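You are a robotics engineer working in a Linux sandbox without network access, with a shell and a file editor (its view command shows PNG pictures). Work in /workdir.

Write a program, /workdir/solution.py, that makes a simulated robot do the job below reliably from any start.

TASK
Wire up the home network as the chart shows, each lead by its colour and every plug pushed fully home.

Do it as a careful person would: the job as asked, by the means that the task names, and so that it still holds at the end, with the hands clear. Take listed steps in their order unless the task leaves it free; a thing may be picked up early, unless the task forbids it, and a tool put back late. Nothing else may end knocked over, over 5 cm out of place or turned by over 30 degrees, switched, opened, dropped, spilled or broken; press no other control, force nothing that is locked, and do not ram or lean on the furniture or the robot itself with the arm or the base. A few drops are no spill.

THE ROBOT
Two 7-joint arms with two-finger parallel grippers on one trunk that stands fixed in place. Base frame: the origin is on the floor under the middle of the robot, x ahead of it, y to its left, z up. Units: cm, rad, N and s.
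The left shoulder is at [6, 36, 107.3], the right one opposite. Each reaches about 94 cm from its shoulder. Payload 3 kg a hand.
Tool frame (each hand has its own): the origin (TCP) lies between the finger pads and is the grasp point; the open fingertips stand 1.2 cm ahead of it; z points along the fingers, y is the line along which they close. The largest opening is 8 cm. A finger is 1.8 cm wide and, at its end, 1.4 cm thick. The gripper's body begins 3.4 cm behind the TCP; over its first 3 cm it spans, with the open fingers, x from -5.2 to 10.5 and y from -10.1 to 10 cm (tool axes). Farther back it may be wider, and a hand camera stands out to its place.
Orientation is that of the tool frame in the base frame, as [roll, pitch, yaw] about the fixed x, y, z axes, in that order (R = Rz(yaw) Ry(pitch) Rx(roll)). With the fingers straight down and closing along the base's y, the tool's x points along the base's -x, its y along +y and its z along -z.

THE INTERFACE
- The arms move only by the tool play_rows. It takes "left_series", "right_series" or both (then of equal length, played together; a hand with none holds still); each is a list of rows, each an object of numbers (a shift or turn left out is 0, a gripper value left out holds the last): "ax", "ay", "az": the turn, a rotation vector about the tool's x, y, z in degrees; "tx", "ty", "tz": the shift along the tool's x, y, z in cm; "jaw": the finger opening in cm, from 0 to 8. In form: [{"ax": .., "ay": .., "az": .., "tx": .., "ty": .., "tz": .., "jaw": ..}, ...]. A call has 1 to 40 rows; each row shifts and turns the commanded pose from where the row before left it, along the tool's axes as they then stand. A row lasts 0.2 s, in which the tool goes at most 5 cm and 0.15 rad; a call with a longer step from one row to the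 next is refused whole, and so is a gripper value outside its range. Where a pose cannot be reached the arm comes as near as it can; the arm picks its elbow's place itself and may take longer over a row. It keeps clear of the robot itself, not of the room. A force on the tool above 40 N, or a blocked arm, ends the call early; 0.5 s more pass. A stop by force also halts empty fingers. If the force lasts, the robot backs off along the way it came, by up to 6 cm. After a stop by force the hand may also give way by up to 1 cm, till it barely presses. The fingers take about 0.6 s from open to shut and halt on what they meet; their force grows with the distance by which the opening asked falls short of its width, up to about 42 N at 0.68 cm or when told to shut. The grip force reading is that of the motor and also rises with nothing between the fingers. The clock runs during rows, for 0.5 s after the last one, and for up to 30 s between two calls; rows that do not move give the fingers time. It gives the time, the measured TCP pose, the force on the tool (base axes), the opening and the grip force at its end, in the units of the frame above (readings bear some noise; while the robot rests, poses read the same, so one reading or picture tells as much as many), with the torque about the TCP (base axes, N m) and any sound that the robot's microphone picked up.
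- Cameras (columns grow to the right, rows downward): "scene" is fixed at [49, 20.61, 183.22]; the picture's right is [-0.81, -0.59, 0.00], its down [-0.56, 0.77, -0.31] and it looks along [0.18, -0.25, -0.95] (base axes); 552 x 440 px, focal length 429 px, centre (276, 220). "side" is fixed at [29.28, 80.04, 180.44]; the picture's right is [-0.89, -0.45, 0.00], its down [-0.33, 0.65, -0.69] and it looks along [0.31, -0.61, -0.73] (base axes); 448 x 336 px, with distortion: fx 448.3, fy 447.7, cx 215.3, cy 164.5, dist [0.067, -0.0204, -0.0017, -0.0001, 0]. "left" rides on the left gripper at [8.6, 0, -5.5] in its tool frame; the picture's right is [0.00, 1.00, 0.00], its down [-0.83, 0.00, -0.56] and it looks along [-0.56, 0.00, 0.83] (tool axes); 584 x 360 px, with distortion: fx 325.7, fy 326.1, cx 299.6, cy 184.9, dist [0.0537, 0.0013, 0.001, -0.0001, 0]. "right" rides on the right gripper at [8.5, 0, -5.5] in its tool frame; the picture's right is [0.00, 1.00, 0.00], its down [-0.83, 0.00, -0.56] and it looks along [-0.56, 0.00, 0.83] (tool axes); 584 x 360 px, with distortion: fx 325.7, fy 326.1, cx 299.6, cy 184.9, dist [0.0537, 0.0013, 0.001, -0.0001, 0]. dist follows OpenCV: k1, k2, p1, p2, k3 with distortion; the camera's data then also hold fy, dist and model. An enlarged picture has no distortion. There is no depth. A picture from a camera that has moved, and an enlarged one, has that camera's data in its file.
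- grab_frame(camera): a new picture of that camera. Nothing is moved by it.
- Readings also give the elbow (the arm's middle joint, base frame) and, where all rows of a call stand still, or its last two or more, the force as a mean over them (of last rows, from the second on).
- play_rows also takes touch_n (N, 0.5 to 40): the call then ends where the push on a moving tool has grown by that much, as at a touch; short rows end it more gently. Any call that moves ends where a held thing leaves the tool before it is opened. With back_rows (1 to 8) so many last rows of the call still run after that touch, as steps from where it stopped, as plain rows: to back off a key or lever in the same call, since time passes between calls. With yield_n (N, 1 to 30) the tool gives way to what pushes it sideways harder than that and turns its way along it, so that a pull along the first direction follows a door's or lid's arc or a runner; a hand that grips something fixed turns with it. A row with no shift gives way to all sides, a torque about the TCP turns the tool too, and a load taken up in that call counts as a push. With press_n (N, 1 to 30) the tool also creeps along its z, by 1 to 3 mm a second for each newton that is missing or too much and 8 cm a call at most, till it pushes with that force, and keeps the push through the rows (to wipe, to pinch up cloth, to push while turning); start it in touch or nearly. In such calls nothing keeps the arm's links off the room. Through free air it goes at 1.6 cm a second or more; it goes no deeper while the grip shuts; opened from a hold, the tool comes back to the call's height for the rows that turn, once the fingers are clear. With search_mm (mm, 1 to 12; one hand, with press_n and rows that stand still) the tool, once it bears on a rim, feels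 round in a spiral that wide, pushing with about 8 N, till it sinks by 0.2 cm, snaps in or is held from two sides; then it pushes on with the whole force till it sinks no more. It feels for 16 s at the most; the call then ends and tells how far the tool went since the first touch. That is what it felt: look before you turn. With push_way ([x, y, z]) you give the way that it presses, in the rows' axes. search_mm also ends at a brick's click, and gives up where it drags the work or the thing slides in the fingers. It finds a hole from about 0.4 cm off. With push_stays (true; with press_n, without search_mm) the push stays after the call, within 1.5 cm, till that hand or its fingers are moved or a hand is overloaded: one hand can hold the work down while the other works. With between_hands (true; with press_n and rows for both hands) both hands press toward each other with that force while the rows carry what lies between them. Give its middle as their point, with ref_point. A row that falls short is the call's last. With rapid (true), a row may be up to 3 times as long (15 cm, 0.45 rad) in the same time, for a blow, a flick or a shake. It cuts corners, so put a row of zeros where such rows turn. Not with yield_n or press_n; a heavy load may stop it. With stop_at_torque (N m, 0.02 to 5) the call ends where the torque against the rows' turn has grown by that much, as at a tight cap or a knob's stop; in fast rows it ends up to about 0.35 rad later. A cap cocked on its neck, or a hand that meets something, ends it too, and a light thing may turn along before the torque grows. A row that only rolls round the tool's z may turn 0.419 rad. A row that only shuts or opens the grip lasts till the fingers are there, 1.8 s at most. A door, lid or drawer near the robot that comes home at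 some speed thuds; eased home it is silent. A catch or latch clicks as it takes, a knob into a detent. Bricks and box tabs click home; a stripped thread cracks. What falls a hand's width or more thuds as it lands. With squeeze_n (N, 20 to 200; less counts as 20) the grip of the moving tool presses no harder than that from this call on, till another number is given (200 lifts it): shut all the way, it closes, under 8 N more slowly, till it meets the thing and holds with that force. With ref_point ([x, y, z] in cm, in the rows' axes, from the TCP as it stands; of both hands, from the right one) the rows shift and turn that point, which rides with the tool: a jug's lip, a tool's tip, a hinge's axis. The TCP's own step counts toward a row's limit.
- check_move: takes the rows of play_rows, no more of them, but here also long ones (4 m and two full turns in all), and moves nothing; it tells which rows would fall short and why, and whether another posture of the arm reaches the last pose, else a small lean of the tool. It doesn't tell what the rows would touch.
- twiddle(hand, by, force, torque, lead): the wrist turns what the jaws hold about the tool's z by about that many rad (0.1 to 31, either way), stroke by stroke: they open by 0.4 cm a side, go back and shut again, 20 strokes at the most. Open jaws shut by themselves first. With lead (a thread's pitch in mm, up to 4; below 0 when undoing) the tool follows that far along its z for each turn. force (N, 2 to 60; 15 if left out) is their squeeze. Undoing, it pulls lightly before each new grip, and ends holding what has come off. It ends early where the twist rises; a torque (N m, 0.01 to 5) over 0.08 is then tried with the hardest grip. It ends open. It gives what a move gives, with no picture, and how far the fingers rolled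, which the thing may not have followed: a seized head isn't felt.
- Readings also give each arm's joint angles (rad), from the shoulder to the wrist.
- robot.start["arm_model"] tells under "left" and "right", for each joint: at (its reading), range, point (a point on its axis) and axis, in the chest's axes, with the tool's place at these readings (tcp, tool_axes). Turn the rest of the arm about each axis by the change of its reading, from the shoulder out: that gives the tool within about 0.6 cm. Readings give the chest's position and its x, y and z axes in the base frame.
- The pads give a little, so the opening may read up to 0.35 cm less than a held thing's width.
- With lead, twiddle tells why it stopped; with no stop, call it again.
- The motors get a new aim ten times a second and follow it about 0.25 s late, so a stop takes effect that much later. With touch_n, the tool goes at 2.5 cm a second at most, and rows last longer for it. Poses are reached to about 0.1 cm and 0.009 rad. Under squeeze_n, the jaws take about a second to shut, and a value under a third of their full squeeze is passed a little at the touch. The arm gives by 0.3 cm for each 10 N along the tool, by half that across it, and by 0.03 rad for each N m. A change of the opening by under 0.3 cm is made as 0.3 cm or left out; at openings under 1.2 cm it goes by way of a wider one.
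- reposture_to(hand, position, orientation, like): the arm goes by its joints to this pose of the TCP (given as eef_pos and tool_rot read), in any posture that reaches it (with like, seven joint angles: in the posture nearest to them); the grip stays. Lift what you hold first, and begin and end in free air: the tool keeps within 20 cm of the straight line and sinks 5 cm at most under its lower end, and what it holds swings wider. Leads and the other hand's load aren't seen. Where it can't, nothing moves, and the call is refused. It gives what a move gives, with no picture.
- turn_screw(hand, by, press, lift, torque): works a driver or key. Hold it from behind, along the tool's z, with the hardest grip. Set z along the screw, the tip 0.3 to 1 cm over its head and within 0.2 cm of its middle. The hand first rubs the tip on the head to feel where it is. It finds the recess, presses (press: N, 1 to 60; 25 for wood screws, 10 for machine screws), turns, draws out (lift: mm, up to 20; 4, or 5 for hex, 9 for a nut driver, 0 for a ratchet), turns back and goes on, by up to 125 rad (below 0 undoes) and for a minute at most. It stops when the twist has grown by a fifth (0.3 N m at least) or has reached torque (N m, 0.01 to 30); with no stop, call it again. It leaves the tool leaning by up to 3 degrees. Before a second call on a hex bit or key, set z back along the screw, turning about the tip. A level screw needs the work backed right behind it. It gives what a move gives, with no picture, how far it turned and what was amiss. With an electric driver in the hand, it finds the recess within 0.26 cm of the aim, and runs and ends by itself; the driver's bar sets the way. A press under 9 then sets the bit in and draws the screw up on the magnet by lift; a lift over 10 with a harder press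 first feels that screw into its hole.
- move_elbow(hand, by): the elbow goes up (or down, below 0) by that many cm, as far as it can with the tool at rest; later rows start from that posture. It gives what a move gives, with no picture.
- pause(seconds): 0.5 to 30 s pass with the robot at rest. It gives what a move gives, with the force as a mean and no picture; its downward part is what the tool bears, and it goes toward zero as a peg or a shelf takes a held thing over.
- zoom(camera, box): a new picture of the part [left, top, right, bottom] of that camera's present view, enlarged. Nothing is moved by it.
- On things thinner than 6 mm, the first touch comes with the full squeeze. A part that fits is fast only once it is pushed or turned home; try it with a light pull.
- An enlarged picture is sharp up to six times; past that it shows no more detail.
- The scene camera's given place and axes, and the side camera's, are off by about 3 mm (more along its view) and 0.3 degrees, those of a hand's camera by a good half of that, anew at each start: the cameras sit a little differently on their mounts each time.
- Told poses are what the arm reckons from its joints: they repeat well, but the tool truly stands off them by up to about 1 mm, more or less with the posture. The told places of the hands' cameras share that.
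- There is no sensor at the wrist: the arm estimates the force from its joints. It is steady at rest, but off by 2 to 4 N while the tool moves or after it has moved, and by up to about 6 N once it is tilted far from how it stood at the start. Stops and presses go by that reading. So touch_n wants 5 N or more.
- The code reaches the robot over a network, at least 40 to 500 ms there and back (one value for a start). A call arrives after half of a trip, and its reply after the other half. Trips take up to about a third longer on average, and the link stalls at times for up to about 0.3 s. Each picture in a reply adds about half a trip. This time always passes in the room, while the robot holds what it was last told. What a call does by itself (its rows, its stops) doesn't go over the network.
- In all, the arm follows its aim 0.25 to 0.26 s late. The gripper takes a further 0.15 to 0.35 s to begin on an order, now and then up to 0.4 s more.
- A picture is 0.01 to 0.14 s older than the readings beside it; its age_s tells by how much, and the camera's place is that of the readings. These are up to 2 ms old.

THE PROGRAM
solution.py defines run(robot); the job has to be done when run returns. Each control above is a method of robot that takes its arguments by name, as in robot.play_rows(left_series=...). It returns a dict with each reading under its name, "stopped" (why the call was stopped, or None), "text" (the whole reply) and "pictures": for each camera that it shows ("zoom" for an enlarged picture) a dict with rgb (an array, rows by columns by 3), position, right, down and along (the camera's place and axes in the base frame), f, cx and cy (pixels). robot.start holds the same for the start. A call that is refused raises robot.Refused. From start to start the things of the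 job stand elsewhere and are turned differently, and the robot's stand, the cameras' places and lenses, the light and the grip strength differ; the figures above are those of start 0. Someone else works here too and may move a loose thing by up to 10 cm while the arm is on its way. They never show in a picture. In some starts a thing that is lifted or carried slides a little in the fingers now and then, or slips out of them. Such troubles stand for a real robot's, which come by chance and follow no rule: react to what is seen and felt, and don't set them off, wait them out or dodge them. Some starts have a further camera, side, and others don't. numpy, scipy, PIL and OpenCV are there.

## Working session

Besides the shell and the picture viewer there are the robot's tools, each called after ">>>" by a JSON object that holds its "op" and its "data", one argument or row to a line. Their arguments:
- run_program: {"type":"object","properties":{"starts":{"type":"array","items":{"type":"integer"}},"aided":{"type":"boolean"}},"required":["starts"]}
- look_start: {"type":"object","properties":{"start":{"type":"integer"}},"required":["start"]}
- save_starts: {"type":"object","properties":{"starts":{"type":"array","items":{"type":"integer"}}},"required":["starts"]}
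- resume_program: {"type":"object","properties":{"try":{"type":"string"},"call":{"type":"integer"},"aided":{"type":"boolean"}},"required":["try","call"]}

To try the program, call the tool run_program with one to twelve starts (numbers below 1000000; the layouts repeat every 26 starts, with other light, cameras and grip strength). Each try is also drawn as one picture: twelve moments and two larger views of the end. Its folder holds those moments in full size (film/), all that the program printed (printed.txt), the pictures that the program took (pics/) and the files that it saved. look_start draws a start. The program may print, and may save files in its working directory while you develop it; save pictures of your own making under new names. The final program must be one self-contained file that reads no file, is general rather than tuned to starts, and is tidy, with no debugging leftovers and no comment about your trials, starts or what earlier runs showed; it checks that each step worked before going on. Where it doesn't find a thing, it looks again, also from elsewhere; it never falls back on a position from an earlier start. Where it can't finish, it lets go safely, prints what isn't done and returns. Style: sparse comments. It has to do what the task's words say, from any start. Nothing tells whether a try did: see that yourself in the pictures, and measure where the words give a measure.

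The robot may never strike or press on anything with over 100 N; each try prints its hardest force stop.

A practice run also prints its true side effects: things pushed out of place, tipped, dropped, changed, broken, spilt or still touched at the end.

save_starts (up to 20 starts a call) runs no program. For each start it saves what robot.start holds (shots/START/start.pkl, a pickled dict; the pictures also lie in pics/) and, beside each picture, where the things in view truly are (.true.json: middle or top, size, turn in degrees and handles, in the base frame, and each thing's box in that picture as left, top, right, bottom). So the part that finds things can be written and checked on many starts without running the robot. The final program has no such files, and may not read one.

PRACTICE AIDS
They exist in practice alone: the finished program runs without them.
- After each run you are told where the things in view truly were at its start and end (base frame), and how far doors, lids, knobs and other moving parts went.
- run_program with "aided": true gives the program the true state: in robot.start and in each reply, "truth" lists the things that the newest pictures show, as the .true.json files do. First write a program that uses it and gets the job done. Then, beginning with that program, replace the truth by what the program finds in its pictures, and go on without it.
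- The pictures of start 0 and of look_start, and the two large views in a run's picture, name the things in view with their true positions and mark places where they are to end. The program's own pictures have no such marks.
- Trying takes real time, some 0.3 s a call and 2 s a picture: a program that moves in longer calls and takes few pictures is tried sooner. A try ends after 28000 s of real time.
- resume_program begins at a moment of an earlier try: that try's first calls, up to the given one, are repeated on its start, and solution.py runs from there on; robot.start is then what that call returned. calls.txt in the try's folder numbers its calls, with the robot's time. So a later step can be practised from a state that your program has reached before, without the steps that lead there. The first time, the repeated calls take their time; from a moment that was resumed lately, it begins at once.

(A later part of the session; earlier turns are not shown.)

```bash
cd /workdir; wc -l parts/*; cat parts/00_head.py parts/50_plan.py
```

```text
  171 parts/00_head.py
  122 parts/10_view.py
  174 parts/20_ports.py
   38 parts/25_chart.py
  199 parts/30_leads.py
  107 parts/35_scene.py
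  106 parts/40_rig.py
  195 parts/50_plan.py
  294 parts/60_job.py
 1406 total
"""Wires up the home network: reads the chart, finds ports and leads, and plugs each lead in.

Lengths are in cm. After the survey all poses are in the row frame: its origin is on the table under
the leftmost port, x points into the devices, y to the left and z up.
"""
import itertools
from dataclasses import dataclass

import cv2
import numpy as np
from scipy import ndimage
from scipy.optimize import least_squares
from scipy.sparse.csgraph import connected_components, dijkstra
from scipy.spatial import ConvexHull, cKDTree
from scipy.spatial.transform import Rotation

HANDS = ('left', 'right')
SIDES = {'left': 1, 'right': -1}
COLOURS = ('red', 'yellow', 'green', 'blue', 'black')
X, Y, UP = np.eye(3)
DOWN = np.diag([-1.0, 1.0, -1.0])

# Hue from and to, least saturation, and least brightness beside the table's.
SHADES = {'red': (-40, 20, 0.5, 0), 'yellow': (28, 75, 0.5, 0.55), 'green': (100, 175, 0.5, 0), 'blue': (200, 260, 0.58, 0.5)}

PORT_HEIGHT = 4.2
SLOT = (1.3, 0.9)
CORD_RADIUS = 0.25
CORD_LENGTH = 33.0
BOOT = 1.2

# The hand in its tool frame: body, the case on its front, wrist and camera.
HAND_BOXES = (((-2, -10.1, -11), (2, 10.1, -3.4)), ((-5.2, -1.8, -8.1), (-2, 1.8, -4.5)))
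WRIST_BOX = ((-4.6, -4.6, -20), (4.6, 4.6, -11))
CAMERA_CORNERS = np.array([(x, y, z) for x, z in ((5, -6.5), (7.5, -6.25), (9.5, -4.95), (10.8, -6.9)) for y in (-1.2, 0, 1.2)])
WRIST_LENGTH = 21.0
TIP_GAP = 0.12
TIPPING_OPENING = 3.2

# Forces in N: the pull that tells of a snagged cord, and the hardest push on a plug.
SNAG = 9
FIRM = 36

# What it costs to lay a lead down again instead of plugging it in at once.
DETOUR = 4.0

# From left to right: name, kinds of its ports, case beyond the outer ports, height.
DEVICES = (
    ('power hub', ('power', 'power'), 3.7, 7.6),
    ('cable modem', ('power', 'lan'), 3.7, 9.6),
    ('mesh router', ('power', 'lan', 'lan', 'lan'), 3.2, 7.6),
    ('backup drive', ('lan',), 5.5, 11.6),
    ('phone adapter', ('lan',), 5.5, 7.6),
)
DEVICE_DEPTH = 13.0
PORT_KINDS = [kind for device in DEVICES for kind in device[1]]


@dataclass(frozen=True)
class Shape:
    """A plug's measures. Its own frame starts at the front of the body, with x toward the nose."""
    width: float
    height: float
    body: float
    nose: float
    rounding: float


SHAPES = {'lan': Shape(1.5, 1.2, 2.6, 1.2, 0.2), 'power': Shape(1.2, 1.2, 2.4, 1.0, 0.2)}


class Stuck(Exception):
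    """The job can't be carried on."""


def unit(v):
    return v / np.linalg.norm(v, axis=-1, keepdims=True)


def turn(axis, degrees):
    return Rotation.from_rotvec(np.radians(degrees) * axis).as_matrix()


def along(heading):
    return np.array([np.cos(np.radians(heading)), np.sin(np.radians(heading)), 0.0])


def heading_of(v):
    return np.degrees(np.arctan2(v[..., 1], v[..., 0]))


def wrap(degrees):
    return (degrees + 180) % 360 - 180


def hand_axes(poses):
    """Tool axes of poses (x, y, z, heading, tilt, roll): fingers down, leaning forward by tilt, the camera behind."""
    return Rotation.from_euler('ZYX', np.asarray(poses)[..., 3:] * (1, -1, 1), degrees=True).as_matrix() @ DOWN


def hand_frame(pose):
    return Frame(pose[:3], hand_axes(pose))


def hand_pose(frame, near_heading):
    heading, pitch, roll = Rotation.from_matrix(frame.axes @ DOWN).as_euler('ZYX', degrees=True)
    return np.r_[frame.origin, near_heading + wrap(heading - near_heading), -pitch, roll]


def changed(pose, **values):
    return np.array([values.get(name, old) for name, old in zip(('x', 'y', 'z', 'heading', 'tilt', 'roll'), pose)], float)


def finger_boxes(opening):
    """The fingers in the tool frame, from the pads up."""
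    gap = opening / 2
    sections = ((-0.9, 1.2, 0.9, 1.4), (-1.6, -0.9, 1.0, 2.1), (-3.4, -1.6, 1.05, 2.6))
    return [((-half, min(side * gap, side * (gap + thick)), back), (half, max(side * gap, side * (gap + thick)), front))
            for back, front, half, thick in sections for side in (-1, 1)]


def lattice(*axes):
    return np.stack(np.meshgrid(*axes, indexing='ij'), -1)


def corners(low, high):
    return lattice(*zip(low, high)).reshape(-1, 3)


def box_distance(points, low, high):
    """Signed distance from a box, in the box's axes."""
    beyond = np.maximum(np.subtract(low, points), np.subtract(points, high))
    return np.linalg.norm(np.maximum(beyond, 0), axis=-1) + np.minimum(beyond.max(-1), 0)


def disc(radius):
    size = 2 * max(1, int(round(radius))) + 1
    return cv2.getStructuringElement(cv2.MORPH_ELLIPSE, (size, size))


def sample(image, uv, outside=0.0):
    """Bilinear values of an image at pixel places of any shape."""
    flat = uv.reshape(-1, 2).astype(np.float32)
    padded = np.concatenate([flat, np.zeros((512 - len(flat) % 512, 2), np.float32)]).reshape(-1, 512, 2)
    values = cv2.remap(image, padded, None, cv2.INTER_LINEAR, borderValue=(outside,) * 3)
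    return values.reshape((-1,) + image.shape[2:])[:len(flat)].reshape(uv.shape[:-1] + image.shape[2:])


class Frame:
    """A rigid frame, given in its parent's coordinates."""

    def __init__(self, origin=(0, 0, 0), axes=np.eye(3)):
        self.origin = np.array(origin, float)
        self.axes = np.array(axes, float)

    def out(self, points):
        return np.asarray(points) @ self.axes.T + self.origin

    def into(self, points):
        return (np.asarray(points) - self.origin) @ self.axes

    def __matmul__(self, child):
        return Frame(self.out(child.origin), self.axes @ child.axes)

    def inverse(self):
        return Frame(-self.origin @ self.axes, self.axes.T)

    def shifted(self, by):
        return Frame(self.origin + by, self.axes)




@dataclass
class Grip:
    """A way to take hold of a lead: by a plug's body or, with a strand, by its cord."""
    cost: float
    hand: str
    pose: np.ndarray
    opening: float
    colour: str
    port: int
    plug: Plug = None
    strand: Strand = None
    behind: float = 0.0
    flip: float = 0.0
    skew: float = 0.0
    direct: bool = False


def shell(boxes, spacing):
    """Points all over the faces of boxes."""
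    points = []
    for low, high in boxes:
        grid = lattice(*(np.linspace(a, b, int((b - a) / spacing) + 2) for a, b in zip(low, high))).reshape(-1, 3)
        points.append(grid[box_distance(grid, low, high) > -1e-6])
    return np.concatenate(points)


def hand_points(opening):
    return np.concatenate([shell(finger_boxes(opening), 1.5), shell(HAND_BOXES, 1.5), shell([WRIST_BOX], 3), CAMERA_CORNERS])


def tip_drop(tilt):
    """How far the fingertips reach below the TCP."""
    return 1.2 * np.cos(np.radians(tilt)) + 0.9 * np.abs(np.sin(np.radians(tilt)))


def beyond(value, limit):
    return np.maximum(value - limit, 0)


def finger_room(poses, openings, balls, counted=True):
    """How far the balls keep from where the fingers come down, and from the gap between them."""
    offsets = balls[:, :2] - poses[:, None, :2]
    cos, sin = (f(np.radians(poses[:, 3:4])) for f in (np.cos, np.sin))
    ahead = np.abs(offsets[..., 0] * cos + offsets[..., 1] * sin - 0.15) - 1.15
    aside = np.abs(offsets[..., 1] * cos - offsets[..., 0] * sin) - openings[:, None] / 2
    counted = counted & (balls[:, 2] + balls[:, 3] > (poses[:, 2] - tip_drop(poses[:, 4]))[:, None] + 0.2)
    return [np.where(counted, np.maximum(ahead, aside - thick) - balls[:, 3], 3).min(1, initial=3) for thick in (1.4, 0)]


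class Planner:
    """Weighs the ways to take hold of a lead, and where to lay it down."""

    def __init__(self, rig, scene, misses):
        self.rig, self.scene, self.misses = rig, scene, misses
        self.bench = scene.bench

    def strain(self, hand, poses):
        """The cost of holding these poses: nothing well within the arm's reach, endless beyond it."""
        wrist = poses[:, :3] - WRIST_LENGTH * hand_axes(poses)[:, :, 2] - self.rig.shoulder(hand)
        stretch = np.linalg.norm(wrist, axis=1)
        twist = SIDES[hand] * (poses[:, 3] - heading_of(wrist))
        cost = 0.01 * stretch + 0.25 * beyond(stretch, 74) + 0.06 * beyond(twist, 100) + 0.08 * beyond(-SIDES[hand] * wrist[:, 1], 42)
        return np.where((stretch < 79.5) & (twist < 122) & (twist > -185), cost, np.inf)

    def crowding(self, poses, openings, margin):
        """The cost of coming near the devices and the seated plugs, and of trying again what has missed."""
        clear = np.zeros(len(poses))
        for opening in np.unique(openings):
            clear[openings == opening] = self.scene.clearance(poses[openings == opening], hand_points(opening))
        cost = np.where(clear > margin, 2.5 * beyond(margin + 0.5, clear), np.inf)
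        for miss in self.misses:
            cost += 2.5 * np.exp(-(((poses - miss) / (1.5, 1.5, 9, 25, 25, 9)) ** 2).sum(1))
        return cost

    def seat_pose(self, port, held):
        """The hand's pose with the held plug home in the port."""
        return hand_pose(Frame(self.bench.ports[port]) @ held.inverse(), 0)

    def body_grips(self, plug, port):
        tilts, backs, gaps = lattice((0, 10, 15, 20, 25, 30), (1.9, 2.2, 2.5, 2.8), (0.7, 1.1, 1.6)).reshape(-1, 3).T
        tilts = np.minimum(tilts + plug.pitch, 31)
        places = plug.point(-backs)
        heights = np.maximum(places[:, 2] + 0.8, tip_drop(tilts) + TIP_GAP)
        poses = np.c_[places[:, :2], heights, np.full(len(tilts), plug.heading), tilts, np.zeros(len(tilts))]
        openings = plug.shape.width + gaps
        own = self.scene.clutter([plug.colour])
        own = own[box_distance(plug.pose.into(own[:, :3]), (-8, -1.5, -3), (2, 1.5, 3)) > 0]
        balls = np.concatenate([own, self.scene.clutter(c for c in COLOURS if c != plug.colour)])
        landing, between = finger_room(poses, openings, balls)
        cameras = poses[:, None, :3] + CAMERA_CORNERS @ hand_axes(poses).transpose(0, 2, 1)
        under_camera = cKDTree(balls[:, :3]).query(cameras)[0].min(1)
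        cost = (self.crowding(poses, openings, 0.4) + 5 * beyond(0.35, landing) + 12 * beyond(0.1, between)
                + 2 * beyond(1.0, under_camera) + 0.03 * np.abs(tilts - 12) + np.abs(backs - 2.1) + 2 * beyond(1.3, gaps) ** 2
                + 0.06 * beyond(abs(plug.pitch), 8) + 2 * beyond(0.5, self.bench.inland(places)))
        seats = np.array([self.seat_pose(port, hand_frame(pose).inverse() @ plug.pose) for pose in poses])
        seating = self.crowding(seats, np.full(len(seats), plug.shape.width + 1.0), 0.25)
        grips = []
        for hand, direct in itertools.product(HANDS, (True, False)):
            total = cost + self.strain(hand, poses) + (seating + self.strain(hand, seats) if direct else DETOUR)
            best = np.argmin(total)
            grips.append(Grip(total[best], hand, poses[best], openings[best], plug.colour, port, plug, direct=direct))
        return grips

    def pinches(self, colour, strand, plug, port):
        farthest = CORD_LENGTH - (14 if self.scene.anchors(colour) else 5)
        usable = np.flatnonzero(strand.thin & (strand.behind > 0.6) & (strand.behind < farthest) & (strand.points[:, 2] < 5)
                                & (self.bench.inland(strand.points) > 0.3))
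        chosen = usable[np.unique(np.round(np.log(strand.behind[usable] + 2) / 0.13), return_index=True)[1]]
        if not len(chosen):
            return []
        spots, skews, flips, tilts = lattice(np.arange(len(chosen)), (-66, -56, -45, -32, -17, 0, 17, 32, 45, 56, 66),
                                             (0, 180), (5, 15, 25)).reshape(-1, 4).T
        places, behind, ways = strand.points[chosen][spots], strand.behind[chosen][spots], strand.ways(chosen)[spots]
        heights = tip_drop(tilts) + np.where(places[:, 2] > 1.5, places[:, 2] - 1.3, 0)
        poses = np.c_[places[:, :2], heights, wrap(heading_of(ways) + skews + flips), tilts, np.zeros(len(tilts))]
        slant = np.radians(np.abs(skews))
        openings = np.minimum((1.8 * np.sin(slant) + 1.6) / np.cos(slant), 8.0)
        own = np.c_[strand.points, np.where(strand.thin, CORD_RADIUS, 0.6)]
        balls = np.concatenate([own, self.scene.clutter(c for c in COLOURS if c != colour)])
        counted = np.ones((len(poses), len(balls)), bool)
        counted[:, :len(own)] = (np.abs(strand.behind - behind[:, None]) > 5) | (strand.behind < -0.9)
        landing, between = finger_room(poses, openings, balls, counted)
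        cost = (DETOUR + 0.22 * behind + 0.03 * np.abs(skews) + 0.12 * beyond(np.abs(skews), 45) + 0.02 * tilts + 0.004 * flips
                + 0.008 * np.abs(poses[:, 3]) + 8 * beyond(0.4, landing) + 12 * beyond(0.2, between) + 4 * np.abs(ways[:, 2])
                + 1.5 * beyond(places[:, 2], 1.0) + 5 * np.clip(self.scene.enclosure(places).max(0) + 1, 0, 1))
        hopeful = np.minimum(*(self.strain(hand, poses) for hand in HANDS)) + cost < 25
        cost[~hopeful] = np.inf
        cost[hopeful] += self.crowding(poses[hopeful], openings[hopeful], 0.4) if hopeful.any() else 0
        grips = []
        for hand in HANDS:
            total = cost + self.strain(hand, poses)
            best = np.argmin(total)
            grips.append(Grip(total[best], hand, poses[best], openings[best], colour, port, plug, strand,
                              behind[best], flips[best], skews[best]))
        return grips

    def resting_pose(self, grip):
        """Where to let go, so that the plug comes to lie in the open and within reach of a hand that reaches its port."""
        natural = wrap(grip.plug.heading if grip.plug else grip.pose[3] + grip.flip - grip.skew)
        stiff = 1 / (1 + (grip.behind / 8) ** 2)
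        xs, ys, shares = lattice(np.arange(-24, -9, 1.0), grip.pose[1] + np.arange(-24, 25, 1.5), (0.35, 0.55, 0.8)).reshape(-1, 3).T
        pointing = np.clip(natural, -110, 110) * shares
        headings = grip.pose[3] - grip.skew + stiff * (pointing - natural)
        tilt = grip.pose[4]
        poses = np.c_[xs, ys, np.full(len(xs), tip_drop(tilt) + 0.6), headings, np.full(len(xs), tilt), np.zeros(len(xs))]
        places = poses[:, :3] * (1, 1, 0)
        length = grip.behind + 2.5 if grip.strand else 0.9
        end = grip.plug.middle if grip.plug else grip.strand.points[np.argmin(grip.strand.behind)]
        sprung = np.array([along(h) for h in pointing + 0.4 * (natural - pointing)])
        ways = unit(stiff * sprung + (1 - stiff) * unit(end * (1, 1, 0) - places + 1e-6))
        middles = places + length * ways
        balls = self.scene.clutter(c for c in COLOURS if c != grip.colour)
        gaps = cKDTree(balls[:, :2]).query(np.stack([middles - 1.2 * ways, middles + 0.5 * ways], 1)[..., :2])[0].min(1)
        later = np.c_[middles[:, :2], np.full(len(xs), 1.5), heading_of(ways), np.full(len(xs), 15), np.zeros(len(xs))]
        seat = np.r_[self.bench.ports[grip.port] + (-2.2, 0, 0.9), 0, 15, 0][None]
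        travel = np.linalg.norm(places[:, :2] - grip.pose[:2], axis=1)
        depths = self.scene.enclosure(np.linspace(grip.pose[:3], places, 8))
        leaves_loop = ((depths.max(1) > 0) & (depths[:, -1] < 2.8)).any(0)
        cost = (self.strain(grip.hand, poses) + np.minimum(*(self.strain(h, later) + self.strain(h, seat) for h in HANDS)).clip(0, 12)
                + 1.2 * beyond(3.5, gaps) + 0.08 * travel + 0.6 * beyond(5, travel) + (12 if grip.strand else 3) * leaves_loop
                + 0.02 * np.abs(middles[:, 1] - seat[0, 1]) + 0.7 * beyond(middles[:, 0], -13)
                + 1.0 * beyond(8, self.bench.inland(middles)) + 0.8 * beyond(7, self.bench.inland(places)) + 1.5 * shares)
        for anchor in self.scene.anchors(grip.colour):
            cost += 2 * beyond(np.linalg.norm(places - anchor.tail, axis=1), CORD_LENGTH - 5 - grip.behind)
        best = np.argsort(cost)[:60]
        best = best[np.argmin(cost[best] + self.crowding(poses[best], np.full(len(best), 3.0), 0.6))]
        under = balls[np.linalg.norm(balls[:, :2] - poses[best, :2], axis=1) < 3.2]
        return poses[best] + np.r_[0, 0, (under[:, 2] + under[:, 3] - 0.4).max(initial=0), 0, 0, 0]

    def tipping_arcs(self, plug, heading):
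        """For a plug on its narrow side: the paths on which one fingertip rolls it over, the roomier first."""
        angles = np.radians(np.arange(0, 76, 15))
        aside = plug.shape.height / 2 - 0.5 * np.cos(angles) + plug.shape.width * np.sin(angles) - TIPPING_OPENING / 2
        up = 0.5 * np.sin(angles) + plug.shape.width * np.cos(angles) + tip_drop(0) - 0.12
        balls = self.scene.clutter(c for c in COLOURS if c != plug.colour)
        arcs = []
        for way in (along(heading + 90), along(heading - 90)):
            arc = np.c_[plug.middle * (1, 1, 0) + np.outer(aside, way) + np.outer(up, UP), np.tile((heading, 0, 0), (len(up), 1))]
            if self.scene.clearance(arc, hand_points(TIPPING_OPENING)).min() > 0.5:
                arcs.append((np.linalg.norm(balls[:, :3] - plug.middle - 2 * way, axis=1).min(initial=9), arc))
        return [arc for room, arc in sorted(arcs, key=lambda pair: -pair[0]) if room > 1.5 and plug.middle[2] < 1.2]

    def passage(self, start, goal, height, load):
        """A path over the top from start to goal, at the given height or as much above it as the devices ask for."""
        tilts = [min(pose[4], 12) if abs(start[3] - goal[3]) > 50 else pose[4] for pose in (start, goal)]
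        for level, draw_back in itertools.product(height + np.arange(0, 12, 2.0), (False, True)):
            path = [changed(start, z=level), changed(start, x=min(start[0], -12) if draw_back else start[0], z=level, tilt=tilts[0]),
                    changed(goal, z=level, tilt=tilts[1]), changed(goal, z=level)]
            poses = np.concatenate([np.linspace(a, b, 12) for a, b in zip(path, path[1:])])
            margin = min(1.0, self.scene.clearance(np.array([path[0], path[-1]]), load).min() - 0.1)
            if self.scene.clearance(poses, load).min() > max(margin, 0.3):
                break
        return path + [goal]
```

```bash
cd /workdir; cat parts/60_job.py
```

```text
# Camera stations: ahead of a middle, to either side of it, height, tilt.
SURVEY = ((-8, 27, 25, 8), (-8, 38, 15, 18), (-8, 15, 15, 18))
CHART_STATIONS = ((-25, 15, 40, 32), (-18, 20, 34, 36), (-30, 15, 45, 28))
OVERVIEW = ((-22, 15, 26, -7), (-27, 26, 24, -12), (-14, 36, 28, -14))
# Where the overview's middle goes when nothing could be found to take.
ELSEWHERE = ((0, 0, 0), (-7, 9, 0), (5, -9, 2), (-9, -5, -5), (3, 5, -4))
MOST_STEPS = 60


class Job:
    def __init__(self, robot):
        self.rig = Rig(robot)
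        self.bench = None
        self.chart = None
        self.seated = set()
        self.setbacks = dict.fromkeys(COLOURS, 0)
        self.misses = []
        self.redone = set()

    def survey(self):
        """Finds the ports and makes the row frame the world."""
        rig = self.rig
        ahead, level = lead_area([View(picture, Frame()) for picture in rig.robot.start['pictures'].values()])
        views = []
        for shift in (0, -8, 6):
            views += rig.look_from(np.array([ahead + shift, 0, level]), SURVEY)
            ports = find_ports(views, level)
            if ports is not None:
                break
        else:
            raise Stuck('the ports were not found')
        rig.world, ports, rig.eyes = calibrate(views, ports)
        middle = (ports[0] + ports[-1]) / 2 * Y
        chart_views = rig.look_from(middle, CHART_STATIONS[:1])
        views = rig.look_from(middle, OVERVIEW)
        self.bench = Bench(ports, views)
        self.chart = self.agreed_chart(chart_views)
        return views

    def agreed_chart(self, views):
        charts = []
        for station in CHART_STATIONS[1:] + (None,):
            charts += filter(None, (read_chart(view, self.bench) for view in views))
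            for chart in charts:
                if charts.count(chart) > 1:
                    return chart
            views = self.rig.look_from(self.bench.middle, [station]) if station else []
        raise Stuck('the chart could not be read')

    def scene(self, views, loops=None):
        return Scene(views, self.bench, self.chart, self.seated, loops)

    def open_ports(self, colour):
        return [i for i, c in enumerate(self.chart) if c == colour and i not in self.seated]

    def free_ends(self, scene, colour):
        """Each loose plug of a lead with its port; the plug is None where it doesn't show."""
        ports, plugs = self.open_ports(colour), sorted(scene.plugs(colour), key=lambda plug: -plug.middle[1])
        if len(plugs) == 1 and len(ports) == 2 and plugs[0].middle[1] < scene.cords[colour][:, 1].mean():
            ports.reverse()
        return list(zip(plugs + [None], ports))

    def covering(self, scene, colour):
        """The cost of closing this lead's loop over the loose plugs of others."""
        left, right = (self.bench.ports[i, 1] for i, c in enumerate(self.chart) if c == colour)
        places = [plug.middle for c in COLOURS if c != colour for plug in scene.plugs(c)]
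        return sum(4 + 6 * (x > -10) for x, y, _ in places if right - 2 < y < left + 2 and x > -17)

    def choose(self, scene):
        """The cheapest next grip. Leads near the devices go first, since plugged leads would cover them."""
        planner = Planner(self.rig, scene, self.misses)
        waits = {c: 2.5 * self.setbacks[c] - scene.cords[c][:, 0].mean() + (self.covering(scene, c) - 9) * len(scene.anchors(c))
                 for c in COLOURS if self.open_ports(c) and len(scene.cords[c])}
        best, least = None, np.inf
        for colour in sorted(waits, key=waits.get):
            for plug, port in self.free_ends(scene, colour) if waits[colour] < least else []:
                grip = self.best_grip(planner, colour, plug, port)
                travel = abs(plug.middle[1] - self.bench.ports[port, 1]) if plug else 40
                rank = waits[colour] + 0.3 * grip.cost + 3 * beyond(grip.cost, 9.5) + 0.03 * travel if grip else np.inf
                if rank < least:
                    best, least = grip, rank
        return best

    def best_grip(self, planner, colour, plug, port, strand=None):
        """The cheapest grip on that end of a lead which the arm can get to."""
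        grips = planner.body_grips(plug, port) if plug and strand is None else []
        if not any(grip.direct and grip.cost < DETOUR for grip in grips):
            grips += planner.pinches(colour, strand or planner.scene.strand(colour, plug), plug, port)
        for grip in grips:
            grip.cost += 0 if grip.direct else self.setbacks[colour]
        for grip in sorted(grips, key=lambda grip: grip.cost):
            if np.isfinite(grip.cost) and self.rig.passable(grip.hand, self.route(planner, grip)):
                return grip
        return None

    def route(self, planner, grip):
        path = [changed(grip.pose, z=14, tilt=0), changed(grip.pose, z=8), grip.pose]
        if grip.direct:
            seat = planner.seat_pose(grip.port, hand_frame(grip.pose).inverse() @ grip.plug.pose)
            path += [changed(grip.pose, z=9, tilt=10), changed(seat, x=-7, z=9, tilt=10), seat]
        return path

    def parked(self, hand):
        return np.r_[-16, self.rig.shoulder(hand)[1] + 18 * SIDES[hand], 28, 0, -10, 0]

    def close_up(self, grip, scene):
        """Two pictures from just above the grip; the hand stays over it."""
        rig, hand = self.rig, grip.hand
        aside = along(grip.pose[3] + 90)
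        aside *= 7 * np.sign(aside @ (rig.shoulder(hand) - grip.pose[:3]))
        first = changed(grip.pose + np.r_[aside, 0, 0, 0], z=14, tilt=0)
        paths = {h: [first if h == hand else self.parked(h)] for h in HANDS}
        for h in HANDS:
            if rig.pose(h)[2] < 13:
                paths[h].insert(0, changed(rig.pose(h), z=14, tilt=0))
        rig.move(paths, jaws={hand: 8})
        views = [rig.look(hand)]
        rig.move({hand: [changed(grip.pose, z=14, tilt=0), changed(grip.pose, z=grip.pose[2] + 7)]})
        return self.scene(views + [rig.look(hand)], scene.loops)

    def confirm(self, grip, scene):
        """Looks closely and plans the grip anew, since the lead may have been moved."""
        for _ in range(3):
            near = self.close_up(grip, scene)
            planner, earlier = Planner(self.rig, near, self.misses), grip
            if grip.strand:
                grip = self.best_grip(planner, grip.colour, grip.plug, grip.port, near.refreshed(grip.colour, grip.strand))
            else:
                plugs = sorted(near.plugs(grip.colour), key=lambda plug: np.linalg.norm(plug.middle - earlier.plug.middle))
                found = plugs and np.linalg.norm(plugs[0].middle - grip.plug.middle) < 6
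                grip = self.best_grip(planner, grip.colour, plugs[0], grip.port) if found else None
            if grip is None:
                return None
            if grip.hand == earlier.hand and np.linalg.norm((grip.pose - earlier.pose)[:2]) < 4.5:
                return grip
        return None

    def take(self, grip, planner):
        """Closes the fingers on the lead and tells whether they hold it."""
        rig, hand, pose = self.rig, grip.hand, grip.pose
        above = changed(pose, z=pose[2] + 7)
        path = [above] if abs(rig.pose(hand)[3] - pose[3]) < 20 else planner.passage(rig.pose(hand), above, above[2], hand_points(8))
        if not rig.move({hand: path + [changed(pose, z=pose[2] + 2.2)]}, 3.0, {hand: grip.opening}):
            return False
        on_table = pose[2] < tip_drop(pose[4]) + 0.3
        if rig.move({hand: [changed(pose, z=pose[2] + 0.4 * on_table)]}, 0.5, touch_n=8) and on_table:
            rig.move({hand: [changed(pose, z=tip_drop(pose[4]) - 0.6)]}, 0.12, touch_n=6)
        if rig.pose(hand)[2] > pose[2] + (0.6 if grip.strand is None else 0.45):
            return False
        if rig.reading['stopped']:
            rig.move({hand: [changed(pose, z=rig.pose(hand)[2] + (0.04 if grip.strand else TIP_GAP))]})
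        rig.set_jaw(hand, 0)
        return self.holds(grip)

    def holds(self, grip):
        width = self.rig.width(grip.hand)
        return 0.1 < width < 1.5 if grip.strand else abs(width + 0.1 - grip.plug.shape.width) < 0.2

    def let_go(self, hand):
        """Opens the fingers a little and lifts them clear; a cord that has caught them is given slack."""
        rig = self.rig
        rig.set_jaw(hand, min(max(rig.width(hand) + 1.2, 2.2), 8))
        for _ in range(4):
            pose = rig.pose(hand)
            clear = changed(pose - np.r_[along(pose[3]), 0, 0, 0], z=pose[2] + 3)
            if rig.move({hand: [clear, changed(clear, z=max(clear[2], 11))]}, 2.5, touch_n=SNAG):
                break
            rig.move({hand: [changed(rig.pose(hand), x=min(pose[0] + 3, -8), z=max(pose[2], 4))]}, 1.0, touch_n=SNAG)
        rig.move({hand: [changed(rig.pose(hand), z=max(rig.pose(hand)[2], 15), tilt=0)]}, 2.5)

    def lay_down(self, grip, planner):
        """Brings the held end into the open, or as far toward there as the cord goes."""
        rig, hand = self.rig, grip.hand
        start, goal = rig.pose(hand), planner.resting_pose(grip)
        balls = planner.scene.clutter(c for c in COLOURS if c != grip.colour)
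        on_the_way = cKDTree(np.linspace(start[:2], goal[:2], 20)).query(balls[:, :2])[0] < 4
        height = max(tip_drop(start[4]) + (balls[on_the_way, 2] + 1.3).max(initial=1.5), start[2] + 0.5, goal[2])
        if not rig.move({hand: planner.passage(start, goal, height, hand_points(1.5))}, 1.8, touch_n=SNAG):
            back = (start - rig.pose(hand))[:3] * (1, 1, 0)
            rig.move({hand: [rig.pose(hand) + np.r_[back * 2 / max(np.linalg.norm(back), 2), 0, 0, 0]]}, 1.0, touch_n=SNAG)

    def on_its_side(self, grip):
        """Whether the fingers have closed on the broad faces of a flat plug."""
        return not grip.strand and abs(self.rig.width(grip.hand) + 0.1 - grip.plug.shape.height) < 0.12

    def tip_over(self, grip, planner):
        """Rolls the held plug onto its broad face; where there is no room for that, it is moved first."""
        rig, hand = self.rig, grip.hand
        pose = rig.pose(hand)
        middle = pose[:3] * (1, 1, 0) + (grip.plug.middle - pose[:3]) @ along(pose[3]) * along(pose[3]) + grip.plug.middle * UP
        plug = Plug(grip.colour, grip.plug.shape, plug_pose(grip.plug.shape, middle, pose[3]))
        arcs = planner.tipping_arcs(plug, pose[3])
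        if not arcs:
            return self.lay_down(grip, planner)
        arc = arcs[(self.setbacks[grip.colour] - 1) % len(arcs)]
        rig.set_jaw(hand, TIPPING_OPENING)
        if rig.move({hand: [changed(pose, z=4), changed(arc[0], z=4), changed(arc[0], z=arc[0, 2] + 0.4)]}, 1.0, touch_n=SNAG):
            rig.move({hand: arc}, 0.25, touch_n=2 * SNAG)

    def plug_in(self, grip, planner):
        """Carries the plug to its port and pushes it home."""
        rig, hand = self.rig, grip.hand
        tool = rig.frame(hand)
        way = unit(tool.axes.T @ grip.plug.pose.axes[:, 0] * (1, 0, 1))
        held = Frame(tool.into(grip.plug.pose.origin) * (1, 0, 1), np.c_[way, Y, np.cross(way, Y)])
        seat = planner.seat_pose(grip.port, held)
        nose = grip.plug.shape.nose
        load = np.concatenate([hand_points(1.5), held.out(shell([((-3, -0.7, -0.6), (nose, 0.7, 0.6))], 1.5))])
        before = changed(seat, x=seat[0] - nose - 2.5)
        if grip.plug.pose.origin[0] > -nose and grip.plug.pose.origin[2] > PORT_HEIGHT - 1:
            rig.move({hand: [rig.pose(hand) - np.r_[(nose + 1) * X, 0, 0, 0]]}, 0.5)
        may_snag = (planner.scene.enclosure(planner.scene.cords[grip.colour]) > -1).any()
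        guard = {'touch_n': SNAG} if may_snag else {}
        if not rig.move({hand: planner.passage(rig.pose(hand), before, 8.0, load)}, 2.5, **guard):
            return False
        clicks = rig.clicks
        for search, step in ((4, 0.06), (8, 0.15)):
            if not self.holds(grip):
                break
            rig.move({hand: [changed(seat, x=seat[0] - nose - 0.6)]}, 0.5, touch_n=8)
            rig.play({hand: [{}] * 5}, press_n=28, search_mm=search, push_way=rig.frame(hand).axes[0].tolist())
            if rig.clicks <= clicks and rig.pose(hand)[0] > seat[0] - nose + 0.2 and self.holds(grip):
                rig.push(hand, step)
            if rig.clicks > clicks:
                return True
            rig.move({hand: [changed(rig.pose(hand), x=before[0]), before]}, 1.0)
        return False

    def step(self, grip, scene):
        colour = grip.colour
        self.setbacks[colour] += 1
        grip = self.confirm(grip, scene)
        if grip is None:
            return
        planner = Planner(self.rig, scene, self.misses)
        if not self.take(grip, planner):
            if self.on_its_side(grip):
                self.tip_over(grip, planner)
            else:
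                self.misses.append(grip.pose)
        elif grip.direct and self.plug_in(grip, planner):
            self.seated.add(grip.port)
            self.setbacks[colour] = 0
        elif self.rig.width(grip.hand) > 0.1:
            self.lay_down(grip, planner)
        self.let_go(grip.hand)

    def review(self, views):
        """Forgets plugs that have come out. One that popped may still sit in its port, so plugs are redone till the sounds add up."""
        rig, scene = self.rig, self.scene(views)
        self.seated -= set(filter(scene.shows_hole, self.seated))
        while rig.clicks < len(self.seated) and self.seated - self.redone:
            suspect = min(self.seated - self.redone,
                          key=lambda port: (scene.shows_cord(port), abs(self.bench.ports[port, 1] - rig.popped_at[1])))
            self.seated.remove(suspect)
            self.redone.add(suspect)
        return scene if self.seated == set(scene.seated) else self.scene(views)

    def mend_postures(self):
        for hand in filter(self.rig.awkward, HANDS):
            self.rig.move({h: [self.parked(h)] for h in HANDS})
            self.rig.reposture(hand, self.parked(hand))

    def overview(self, shift):
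        rig = self.rig
        rig.move({hand: [changed(rig.pose(hand), z=max(rig.pose(hand)[2], 22), tilt=0)] for hand in HANDS}, jaws=dict.fromkeys(HANDS, 8))
        self.mend_postures()
        return rig.look_from(self.bench.middle + shift, OVERVIEW)

    def carry_out(self):
        views, fruitless = self.survey(), 0
        for _ in range(MOST_STEPS):
            scene = self.review(views)
            if len(self.seated) == len(PORT_KINDS):
                return
            self.mend_postures()
            grip = self.choose(scene)
            fruitless = 0 if grip else fruitless + 1
            if fruitless == len(ELSEWHERE):
                raise Stuck('no way was found to take hold of the remaining leads')
            if grip:
                self.step(grip, scene)
            views = self.overview(ELSEWHERE[fruitless])
        raise Stuck('too many attempts failed')


def run(robot):
    job = Job(robot)
    try:
        job.carry_out()
    except Stuck as trouble:
        print('Not done:', trouble)
```

```bash
cd /workdir; cat parts/30_leads.py parts/35_scene.py
```

```text
@dataclass
class Plug:
    colour: str
    shape: Shape
    pose: Frame
    misfit: float = 0.0

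    @property
    def heading(self):
        return heading_of(self.pose.axes[:, 0])

    @property
    def pitch(self):
        return np.degrees(np.arcsin(self.pose.axes[2, 0]))

    def point(self, ahead):
        """A point on its axis, counted from the front of the body."""
        return self.pose.out(np.multiply.outer(ahead, X))

    @property
    def middle(self):
        return self.point(-self.shape.body / 2)

    @property
    def tail(self):
        return self.point(-self.shape.body - BOOT)

    def core(self):
        """Corners of the body less its rounding, in its own frame."""
        half = np.array([self.shape.body, self.shape.width, self.shape.height]) / 2 - self.shape.rounding
        return corners(-half, half) - X * self.shape.body / 2


def plug_pose(shape, middle, heading, pitch=0.0, roll=0.0):
    axes = turn(UP, heading) @ turn(Y, -pitch) @ turn(X, roll)
    return Frame(middle + axes[:, 0] * shape.body / 2, axes)


def outline_points(view, plug):
    """Points in the plug's frame that lie a known depth inside its outline in this picture, with those depths."""
    core, shape = plug.core(), plug.shape
    uv, depth = view.project(plug.pose.out(core))
    ring = cv2.convexHull(uv.astype(np.float32), returnPoints=False)[:, 0]
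    points = np.concatenate([np.linspace(core[a], core[b], int(np.linalg.norm(uv[a] - uv[b]) * depth[a] / view.focal[0] / 0.2) + 1,
                                         endpoint=False) for a, b in zip(ring, np.roll(ring, -1))])
    seen, far = view.project(plug.pose.out(points))
    ends, near = view.project(plug.point(np.r_[-shape.body - np.linspace(0.2, BOOT + 0.6, 8), np.linspace(0.4, shape.nose - 0.3, 3)]))
    reach = np.repeat([0.8, 0.65, 0.7], [4, 4, 3]) * view.focal[0] / depth.mean()
    in_front = (np.arange(len(ends)) < 8) | (near < far[:, None])
    points = points[~np.any((np.linalg.norm(seen[:, None] - ends, axis=2) < reach) & in_front, 1)]
    cord = -np.outer(shape.body + BOOT + np.array([0.4, 0.7, 1.0]), X)
    return np.concatenate([points, cord]), np.r_[np.full(len(points), shape.rounding), [CORD_RADIUS] * len(cord)]


def outline_errors(view, plug, outline, swell=0.0):
    points, depths = outline
    inside, seen, hidden = view.inside(plug.colour, plug.pose.out(points))
    return (inside - depths - swell) * seen * np.where(hidden, 0.1, 1), seen


def fit_outline(views, make, prior, start, steps):
    """Fits the plug make(v) to its outlines; the masks may be a little too wide or too narrow."""
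    def errors(v):
        plug = make(v[:-1])
        return np.concatenate([outline_errors(view, plug, o, v[-1])[0] for view, o in zip(views, outlines)]
                              + [prior(v[:-1]), v[-1:]])

    v = np.r_[start, 0.0]
    for softness in (0.3, 0.15, 0.08):
        outlines = [outline_points(view, make(v[:-1])) for view in views]
        v = settle(errors, v, np.r_[steps, 0.02], softness)
    plug = make(v[:-1])
    left, seen = map(np.concatenate, zip(*(outline_errors(view, plug, outline_points(view, plug), v[-1]) for view in views)))
    plug.misfit = np.minimum(np.abs(left[seen]), 0.4).mean() + max(abs(v[-1]) - 0.12, 0) if seen.sum() > 15 else 1.0
    return plug


def fit_plug(views, colour, shape, middle, heading, roll=0.0):
    """Fits a plug that lies on the table or on other cords."""
    def make(v):
        return Plug(colour, shape, plug_pose(shape, v[:3], v[3], v[4], roll))

    def resting(v):
        plug = make(v)
        return [0.4 * (plug.pose.out(plug.core())[:, 2].min() - shape.rounding), 0.012 * v[4]]

    return fit_outline(views, make, resting, np.r_[middle, heading, 0.0], [0.04, 0.04, 0.04, 1.0, 1.0])


def settle(errors, start, steps, softness, rounds=6):
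    """Robust Gauss-Newton with derivatives taken over the given steps."""
    v = np.array(start, float)
    for _ in range(rounds):
        now = errors(v)
        slopes = np.array([(errors(v + d) - errors(v - d)) / 2 for d in np.diag(steps)]).T
        weighted = slopes / (1 + (now / softness) ** 2)[:, None]
        move = np.linalg.solve(weighted.T @ slopes + 2e-4 * np.eye(len(v)), -weighted.T @ now)
        v += steps * move / max(1, np.abs(move).max() / 12)
        if np.abs(move).max() < 0.15:
            break
    return v


def trace_lead(views, colour, bench):
    """Points along a lead's middle line with its radius there, from where the pictures agree."""
    levels = np.arange(0.25, 6.0, 0.2)
    found = []
    for view in views:
        signed = view.depth_map(colour)[0]
        ridge = (signed > -0.1) & (signed >= cv2.dilate(signed, disc(1)) - 0.45) & ~view.unknown(colour)
        uv = np.argwhere(ridge)[:, ::-1]
        if not len(uv):
            continue
        rays = view.rays(uv)
        uv, rays = uv[rays[:, 2] < -0.25], rays[rays[:, 2] < -0.25]
        points = view.pose.origin + rays * ((levels[:, None] - view.pose.origin[2]) / rays[:, 2])[..., None]
        radius = view.inside(colour, points)[0]
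        witnesses, doubt, least = np.zeros(radius.shape), np.zeros(radius.shape), radius.copy()
        for other in views:
            if other is not view:
                inside, seen, hidden = other.inside(colour, points)
                seen &= (points[..., 0] < 0) | (inside > 0)
                short = np.clip(0.8 * np.minimum(radius, 0.6) - inside, 0, 0.8)
                doubt += seen * np.where(hidden, np.minimum(short, 0.25), short)
                witnesses += seen
                least = np.where(seen & ~hidden, np.minimum(least, inside + 0.15), least)
        doubt = np.where(witnesses > 0, doubt / np.maximum(witnesses, 1), 0.27)
        in_device = np.any([box_distance(points, *box) < 0.1 for box in bench.devices], 0)
        cost = doubt + 0.03 * np.abs(levels[:, None] - np.minimum(radius, 0.6)) + in_device
        pick = np.argmin(cost, 0), np.arange(len(uv))
        keep = (cost[pick] < (0.25 if colour == 'black' else 0.35)) & (radius[pick] < 1.3) & (bench.inland(points[pick]) > -5)
        found.append(np.c_[points[pick], np.minimum(radius, least + 0.05)[pick]][keep])
    found = np.concatenate(found) if found else np.zeros((0, 4))
    if len(found) < 10:
        return np.zeros((0, 3)), np.zeros(0)
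    tree = cKDTree(found[:, :2])
    seeds = found[np.unique(np.round(found[:, :2] / 0.3), axis=0, return_index=True)[1], :2]
    merged = np.array([np.r_[found[near, :2].mean(0), np.median(found[near, 2]), np.percentile(found[near, 3], 75)]
                       for near in tree.query_ball_point(seeds, 0.35)])
    return merged[:, :3], merged[:, 3]


def true_pieces(points, radii, beside, bench):
    """Which points belong to the lead and not to a speck, a box or the shadow of the things beside."""
    if not len(points):
        return np.zeros(0, bool)
    pieces = connected_components(neighbour_graph(points[:, :2], 1.0), directed=False)[1]
    apart = cKDTree(beside[:, :2]).query(points[:, :2])[0] > 1.0
    thin = radii < 0.4
    in_the_open = (bench.inland(points) > 1.5) & (points[:, 0] < -3) & (points[:, 2] < 1.5)
    own = [(pieces == p) & apart for p in range(pieces.max() + 1)]
    sized = np.array([part.any() and np.ptp(points[part, :2], axis=0).max() > 1.8 for part in own])
    cord = np.array([(part & thin).sum() > 8 and thin[part].mean() > 0.25 for part in own])
    plug = np.array([(part & in_the_open & (radii > 0.48)).sum() > 5 for part in own])
    near_cord = cKDTree(points[cord[pieces], :2]).query(points[:, :2])[0] < 7
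    return sized[pieces] & (cord[pieces] | near_cord) | plug[pieces]


def neighbour_graph(points, reach):
    tree = cKDTree(points)
    return tree.sparse_distance_matrix(tree, reach, output_type='coo_matrix')


def loose_plugs(views, colour, shape, points, radii, anchors):
    """Plugs at the thick places of a lead, best fit first, leaving out the seated ones."""
    plugs = []
    open_to_try = radii > 0.42
    for anchor in anchors:
        open_to_try &= box_distance(anchor.pose.into(points), (-5, -0.5, -1), (1, 0.5, 1)) > 0.8
    bulk = np.array([np.maximum(radii[near] - 0.3, 0).mean() for near in cKDTree(points).query_ball_point(points, 0.9)])
    for _ in range(5):
        if not open_to_try.any():
            break
        middle = points[np.argmax(bulk * open_to_try)]
        open_to_try &= np.linalg.norm(points[:, :2] - middle[:2], axis=1) > 2.2
        plug = best_plug(views, colour, shape, middle)
        runs_on = box_distance(plug.pose.into(points), (2, -1.5, -2), (4, 1.5, 2)) < 0
        plug.misfit += 0.02 * min(runs_on.sum(), 6)
        if plug.misfit < 0.15:
            plugs.append(plug)
    plugs.sort(key=lambda plug: plug.misfit)
    distinct = [plug for i, plug in enumerate(plugs) if all(np.linalg.norm(plug.middle - p.middle) > 1.5 for p in anchors + plugs[:i])]
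    return distinct[:2 - len(anchors)]


def best_plug(views, colour, shape, near):
    """Finds the way in which the cord leaves a thick place, then fits the plug there."""
    headings, shifts = lattice(np.arange(-180, 180, 10.0), (-0.7, 0, 0.7, 1.4)).reshape(-1, 2).T
    ways = np.array([along(h) for h in headings])
    ahead = np.array([-4.0, -3.2, -2.6, -2.0, -1.0, 0.0, 0.9, 2.0, 2.8, 3.6])
    wanted = np.array([0.05, 0.25, 0.3, 0.4, 0.5, 0.5, 0.4, -0.3, -0.6, -0.6])
    points = near + (ahead[:, None] + shifts)[..., None] * ways
    cost = 0.05 * np.abs(shifts)
    views = [view for view in views if view.inside(colour, near[None])[1][0]]
    for view in views:
        inside, seen, _ = view.inside(colour, points)
        cost += np.where(seen, np.clip((wanted[:, None] - inside) * np.sign(wanted)[:, None], 0, 0.7), 0.05).sum(0)
    best = np.argmin(cost)
    return fit_plug(views, colour, shape, near + shifts[best] * ways[best], headings[best]) if views else Plug(colour, shape, Frame(near), 1.0)


@dataclass
class Strand:
    """A lead's cord as seen from a free end: its points, and how far each lies behind the plug."""
    points: np.ndarray
    behind: np.ndarray
    thin: np.ndarray

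    def ways(self, chosen):
        """The cord's direction toward the free end at the chosen points."""
        close = (np.abs(self.behind - self.behind[chosen, None]) < 1.4) & (
            np.linalg.norm(self.points - self.points[chosen, None], axis=2) < 1.8)
        weights = close * (self.behind - (close @ self.behind / close.sum(1))[:, None])
        return unit(1e-9 - weights @ self.points)


class Scene:
    """The leads as a set of pictures shows them."""

    def __init__(self, views, bench, chart, seated, loops=None):
        self.views, self.bench = views, bench
        self.shapes = {colour: SHAPES[kind] for colour, kind in zip(chart, PORT_KINDS)}
        self.seated = {i: Plug(chart[i], self.shapes[chart[i]], Frame(bench.ports[i])) for i in seated}
        self.cords, self.radii, self.found = {}, {}, {}
        for view in views:
            bench.mark_murk(view)
        for colour in COLOURS:
            points, radii = trace_lead(views, colour, bench)
            beside = np.concatenate([np.zeros((0, 3))] + (list(self.cords.values()) if colour == 'black' else []))
            keep = true_pieces(points, radii, beside, bench)
            self.cords[colour], self.radii[colour] = points[keep], radii[keep]
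        self.loops = [self.loop(c) for c in COLOURS if len(self.anchors(c)) == 2] if loops is None else loops

    def loop(self, colour):
        """The sides of the area that a fully plugged lead encloses with the devices."""
        ends = np.concatenate([anchor.point(np.array([-5.0, 5.0])) for anchor in self.anchors(colour)])
        cord = self.cords[colour][np.linalg.norm(self.cords[colour] - ends.mean(0), axis=1) < 22]
        return ConvexHull(np.concatenate([ends, cord])[:, :2]).equations

    def enclosure(self, points):
        """How deep points lie in each closed loop."""
        depths = [-(points[..., :2] @ sides[:, :2].T + sides[:, 2]).max(-1) for sides in self.loops]
        return np.array(depths + [np.full(points.shape[:-1], -9.0)])

    def anchors(self, colour):
        return [plug for plug in self.seated.values() if plug.colour == colour]

    def plugs(self, colour):
        if colour not in self.found:
            anchors = self.anchors(colour)
            wanted = len(anchors) < 2 and len(self.cords[colour])
            self.found[colour] = loose_plugs(self.views, colour, self.shapes[colour], self.cords[colour],
                                             self.radii[colour], anchors) if wanted else []
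        return self.found[colour]

    def shows_hole(self, port):
        place = self.bench.ports[port][None]
        clear = [view for view in self.views if sample(view.blind.astype(np.float32), view.project(place)[0], 1.0)[0] < 0.1]
        return any(port_response(view, place, PORT_KINDS[port], Y)[0] > 0.4 for view in clear)

    def shows_cord(self, port):
        plug = self.seated[port]
        return np.linalg.norm(self.cords[plug.colour] - plug.point(-5.0), axis=1).min(initial=9) < 3

    def clutter(self, colours):
        """Balls (x, y, z, radius) that cover those leads."""
        balls = [np.zeros((0, 4))]
        for colour in colours:
            balls.append(np.c_[self.cords[colour], np.clip(self.radii[colour], CORD_RADIUS, 0.7)])
            for plug in self.plugs(colour):
                balls.append(np.c_[plug.point(np.arange(-2.0, 0.7, 0.4)), np.full(7, plug.shape.width / 2)])
        return np.concatenate(balls)

    def strand(self, colour, plug=None):
        """The cord from a loose plug on or, with no plug in sight, from the loosest end that shows."""
        points = self.cords[colour]
        graph = neighbour_graph(points[:, :2], 1.2)
        if plug:
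            start, first = plug.middle, -plug.shape.body / 2 - BOOT
        else:
            known = [p.middle for p in self.anchors(colour) + self.plugs(colour)] or [points.mean(0)]
            spans = dijkstra(neighbour_graph(points[:, :2], 5.0), False, cKDTree(points).query(known[0])[1])
            start, first = points[np.argmax(np.where(np.isfinite(spans), spans, 0))], 3.0
        behind = first + dijkstra(graph, False, cKDTree(points[:, :2]).query(start[:2])[1])
        joined = np.isfinite(behind)
        return Strand(points[joined], behind[joined], self.radii[colour][joined] < 0.4)

    def refreshed(self, colour, strand):
        """The part of an earlier strand that these pictures show again."""
        points = self.cords[colour]
        gaps, nearest = cKDTree(strand.points[:, :2]).query(points[:, :2])
        same = gaps < 1.0
        return Strand(points[same], strand.behind[nearest[same]], self.radii[colour][same] < 0.4)

    def clearance(self, poses, points):
        """How near points of the tool frame come to the devices and the seated plugs at each pose."""
        boxes = self.bench.devices + [((8, self.bench.ports[-1, 1], 0), (30, self.bench.ports[0, 1], 18))]
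        boxes += [(plug.tail * (1, 1, 0) - 0.8 * Y, plug.pose.origin + (0, 0.8, 0.6)) for plug in self.seated.values()]
        placed = (poses[:, None, :3] + points @ hand_axes(poses).transpose(0, 2, 1)).astype(np.float32)
        low, high = placed.min(1), placed.max(1)
        nearest = np.full(len(poses), 3.0)
        for box in boxes:
            near = np.all((high > np.subtract(box[0], 3)) & (low < np.add(box[1], 3)), 1)
            if near.any():
                nearest[near] = np.minimum(nearest[near], box_distance(placed[near], *box).min(1))
        return nearest
```

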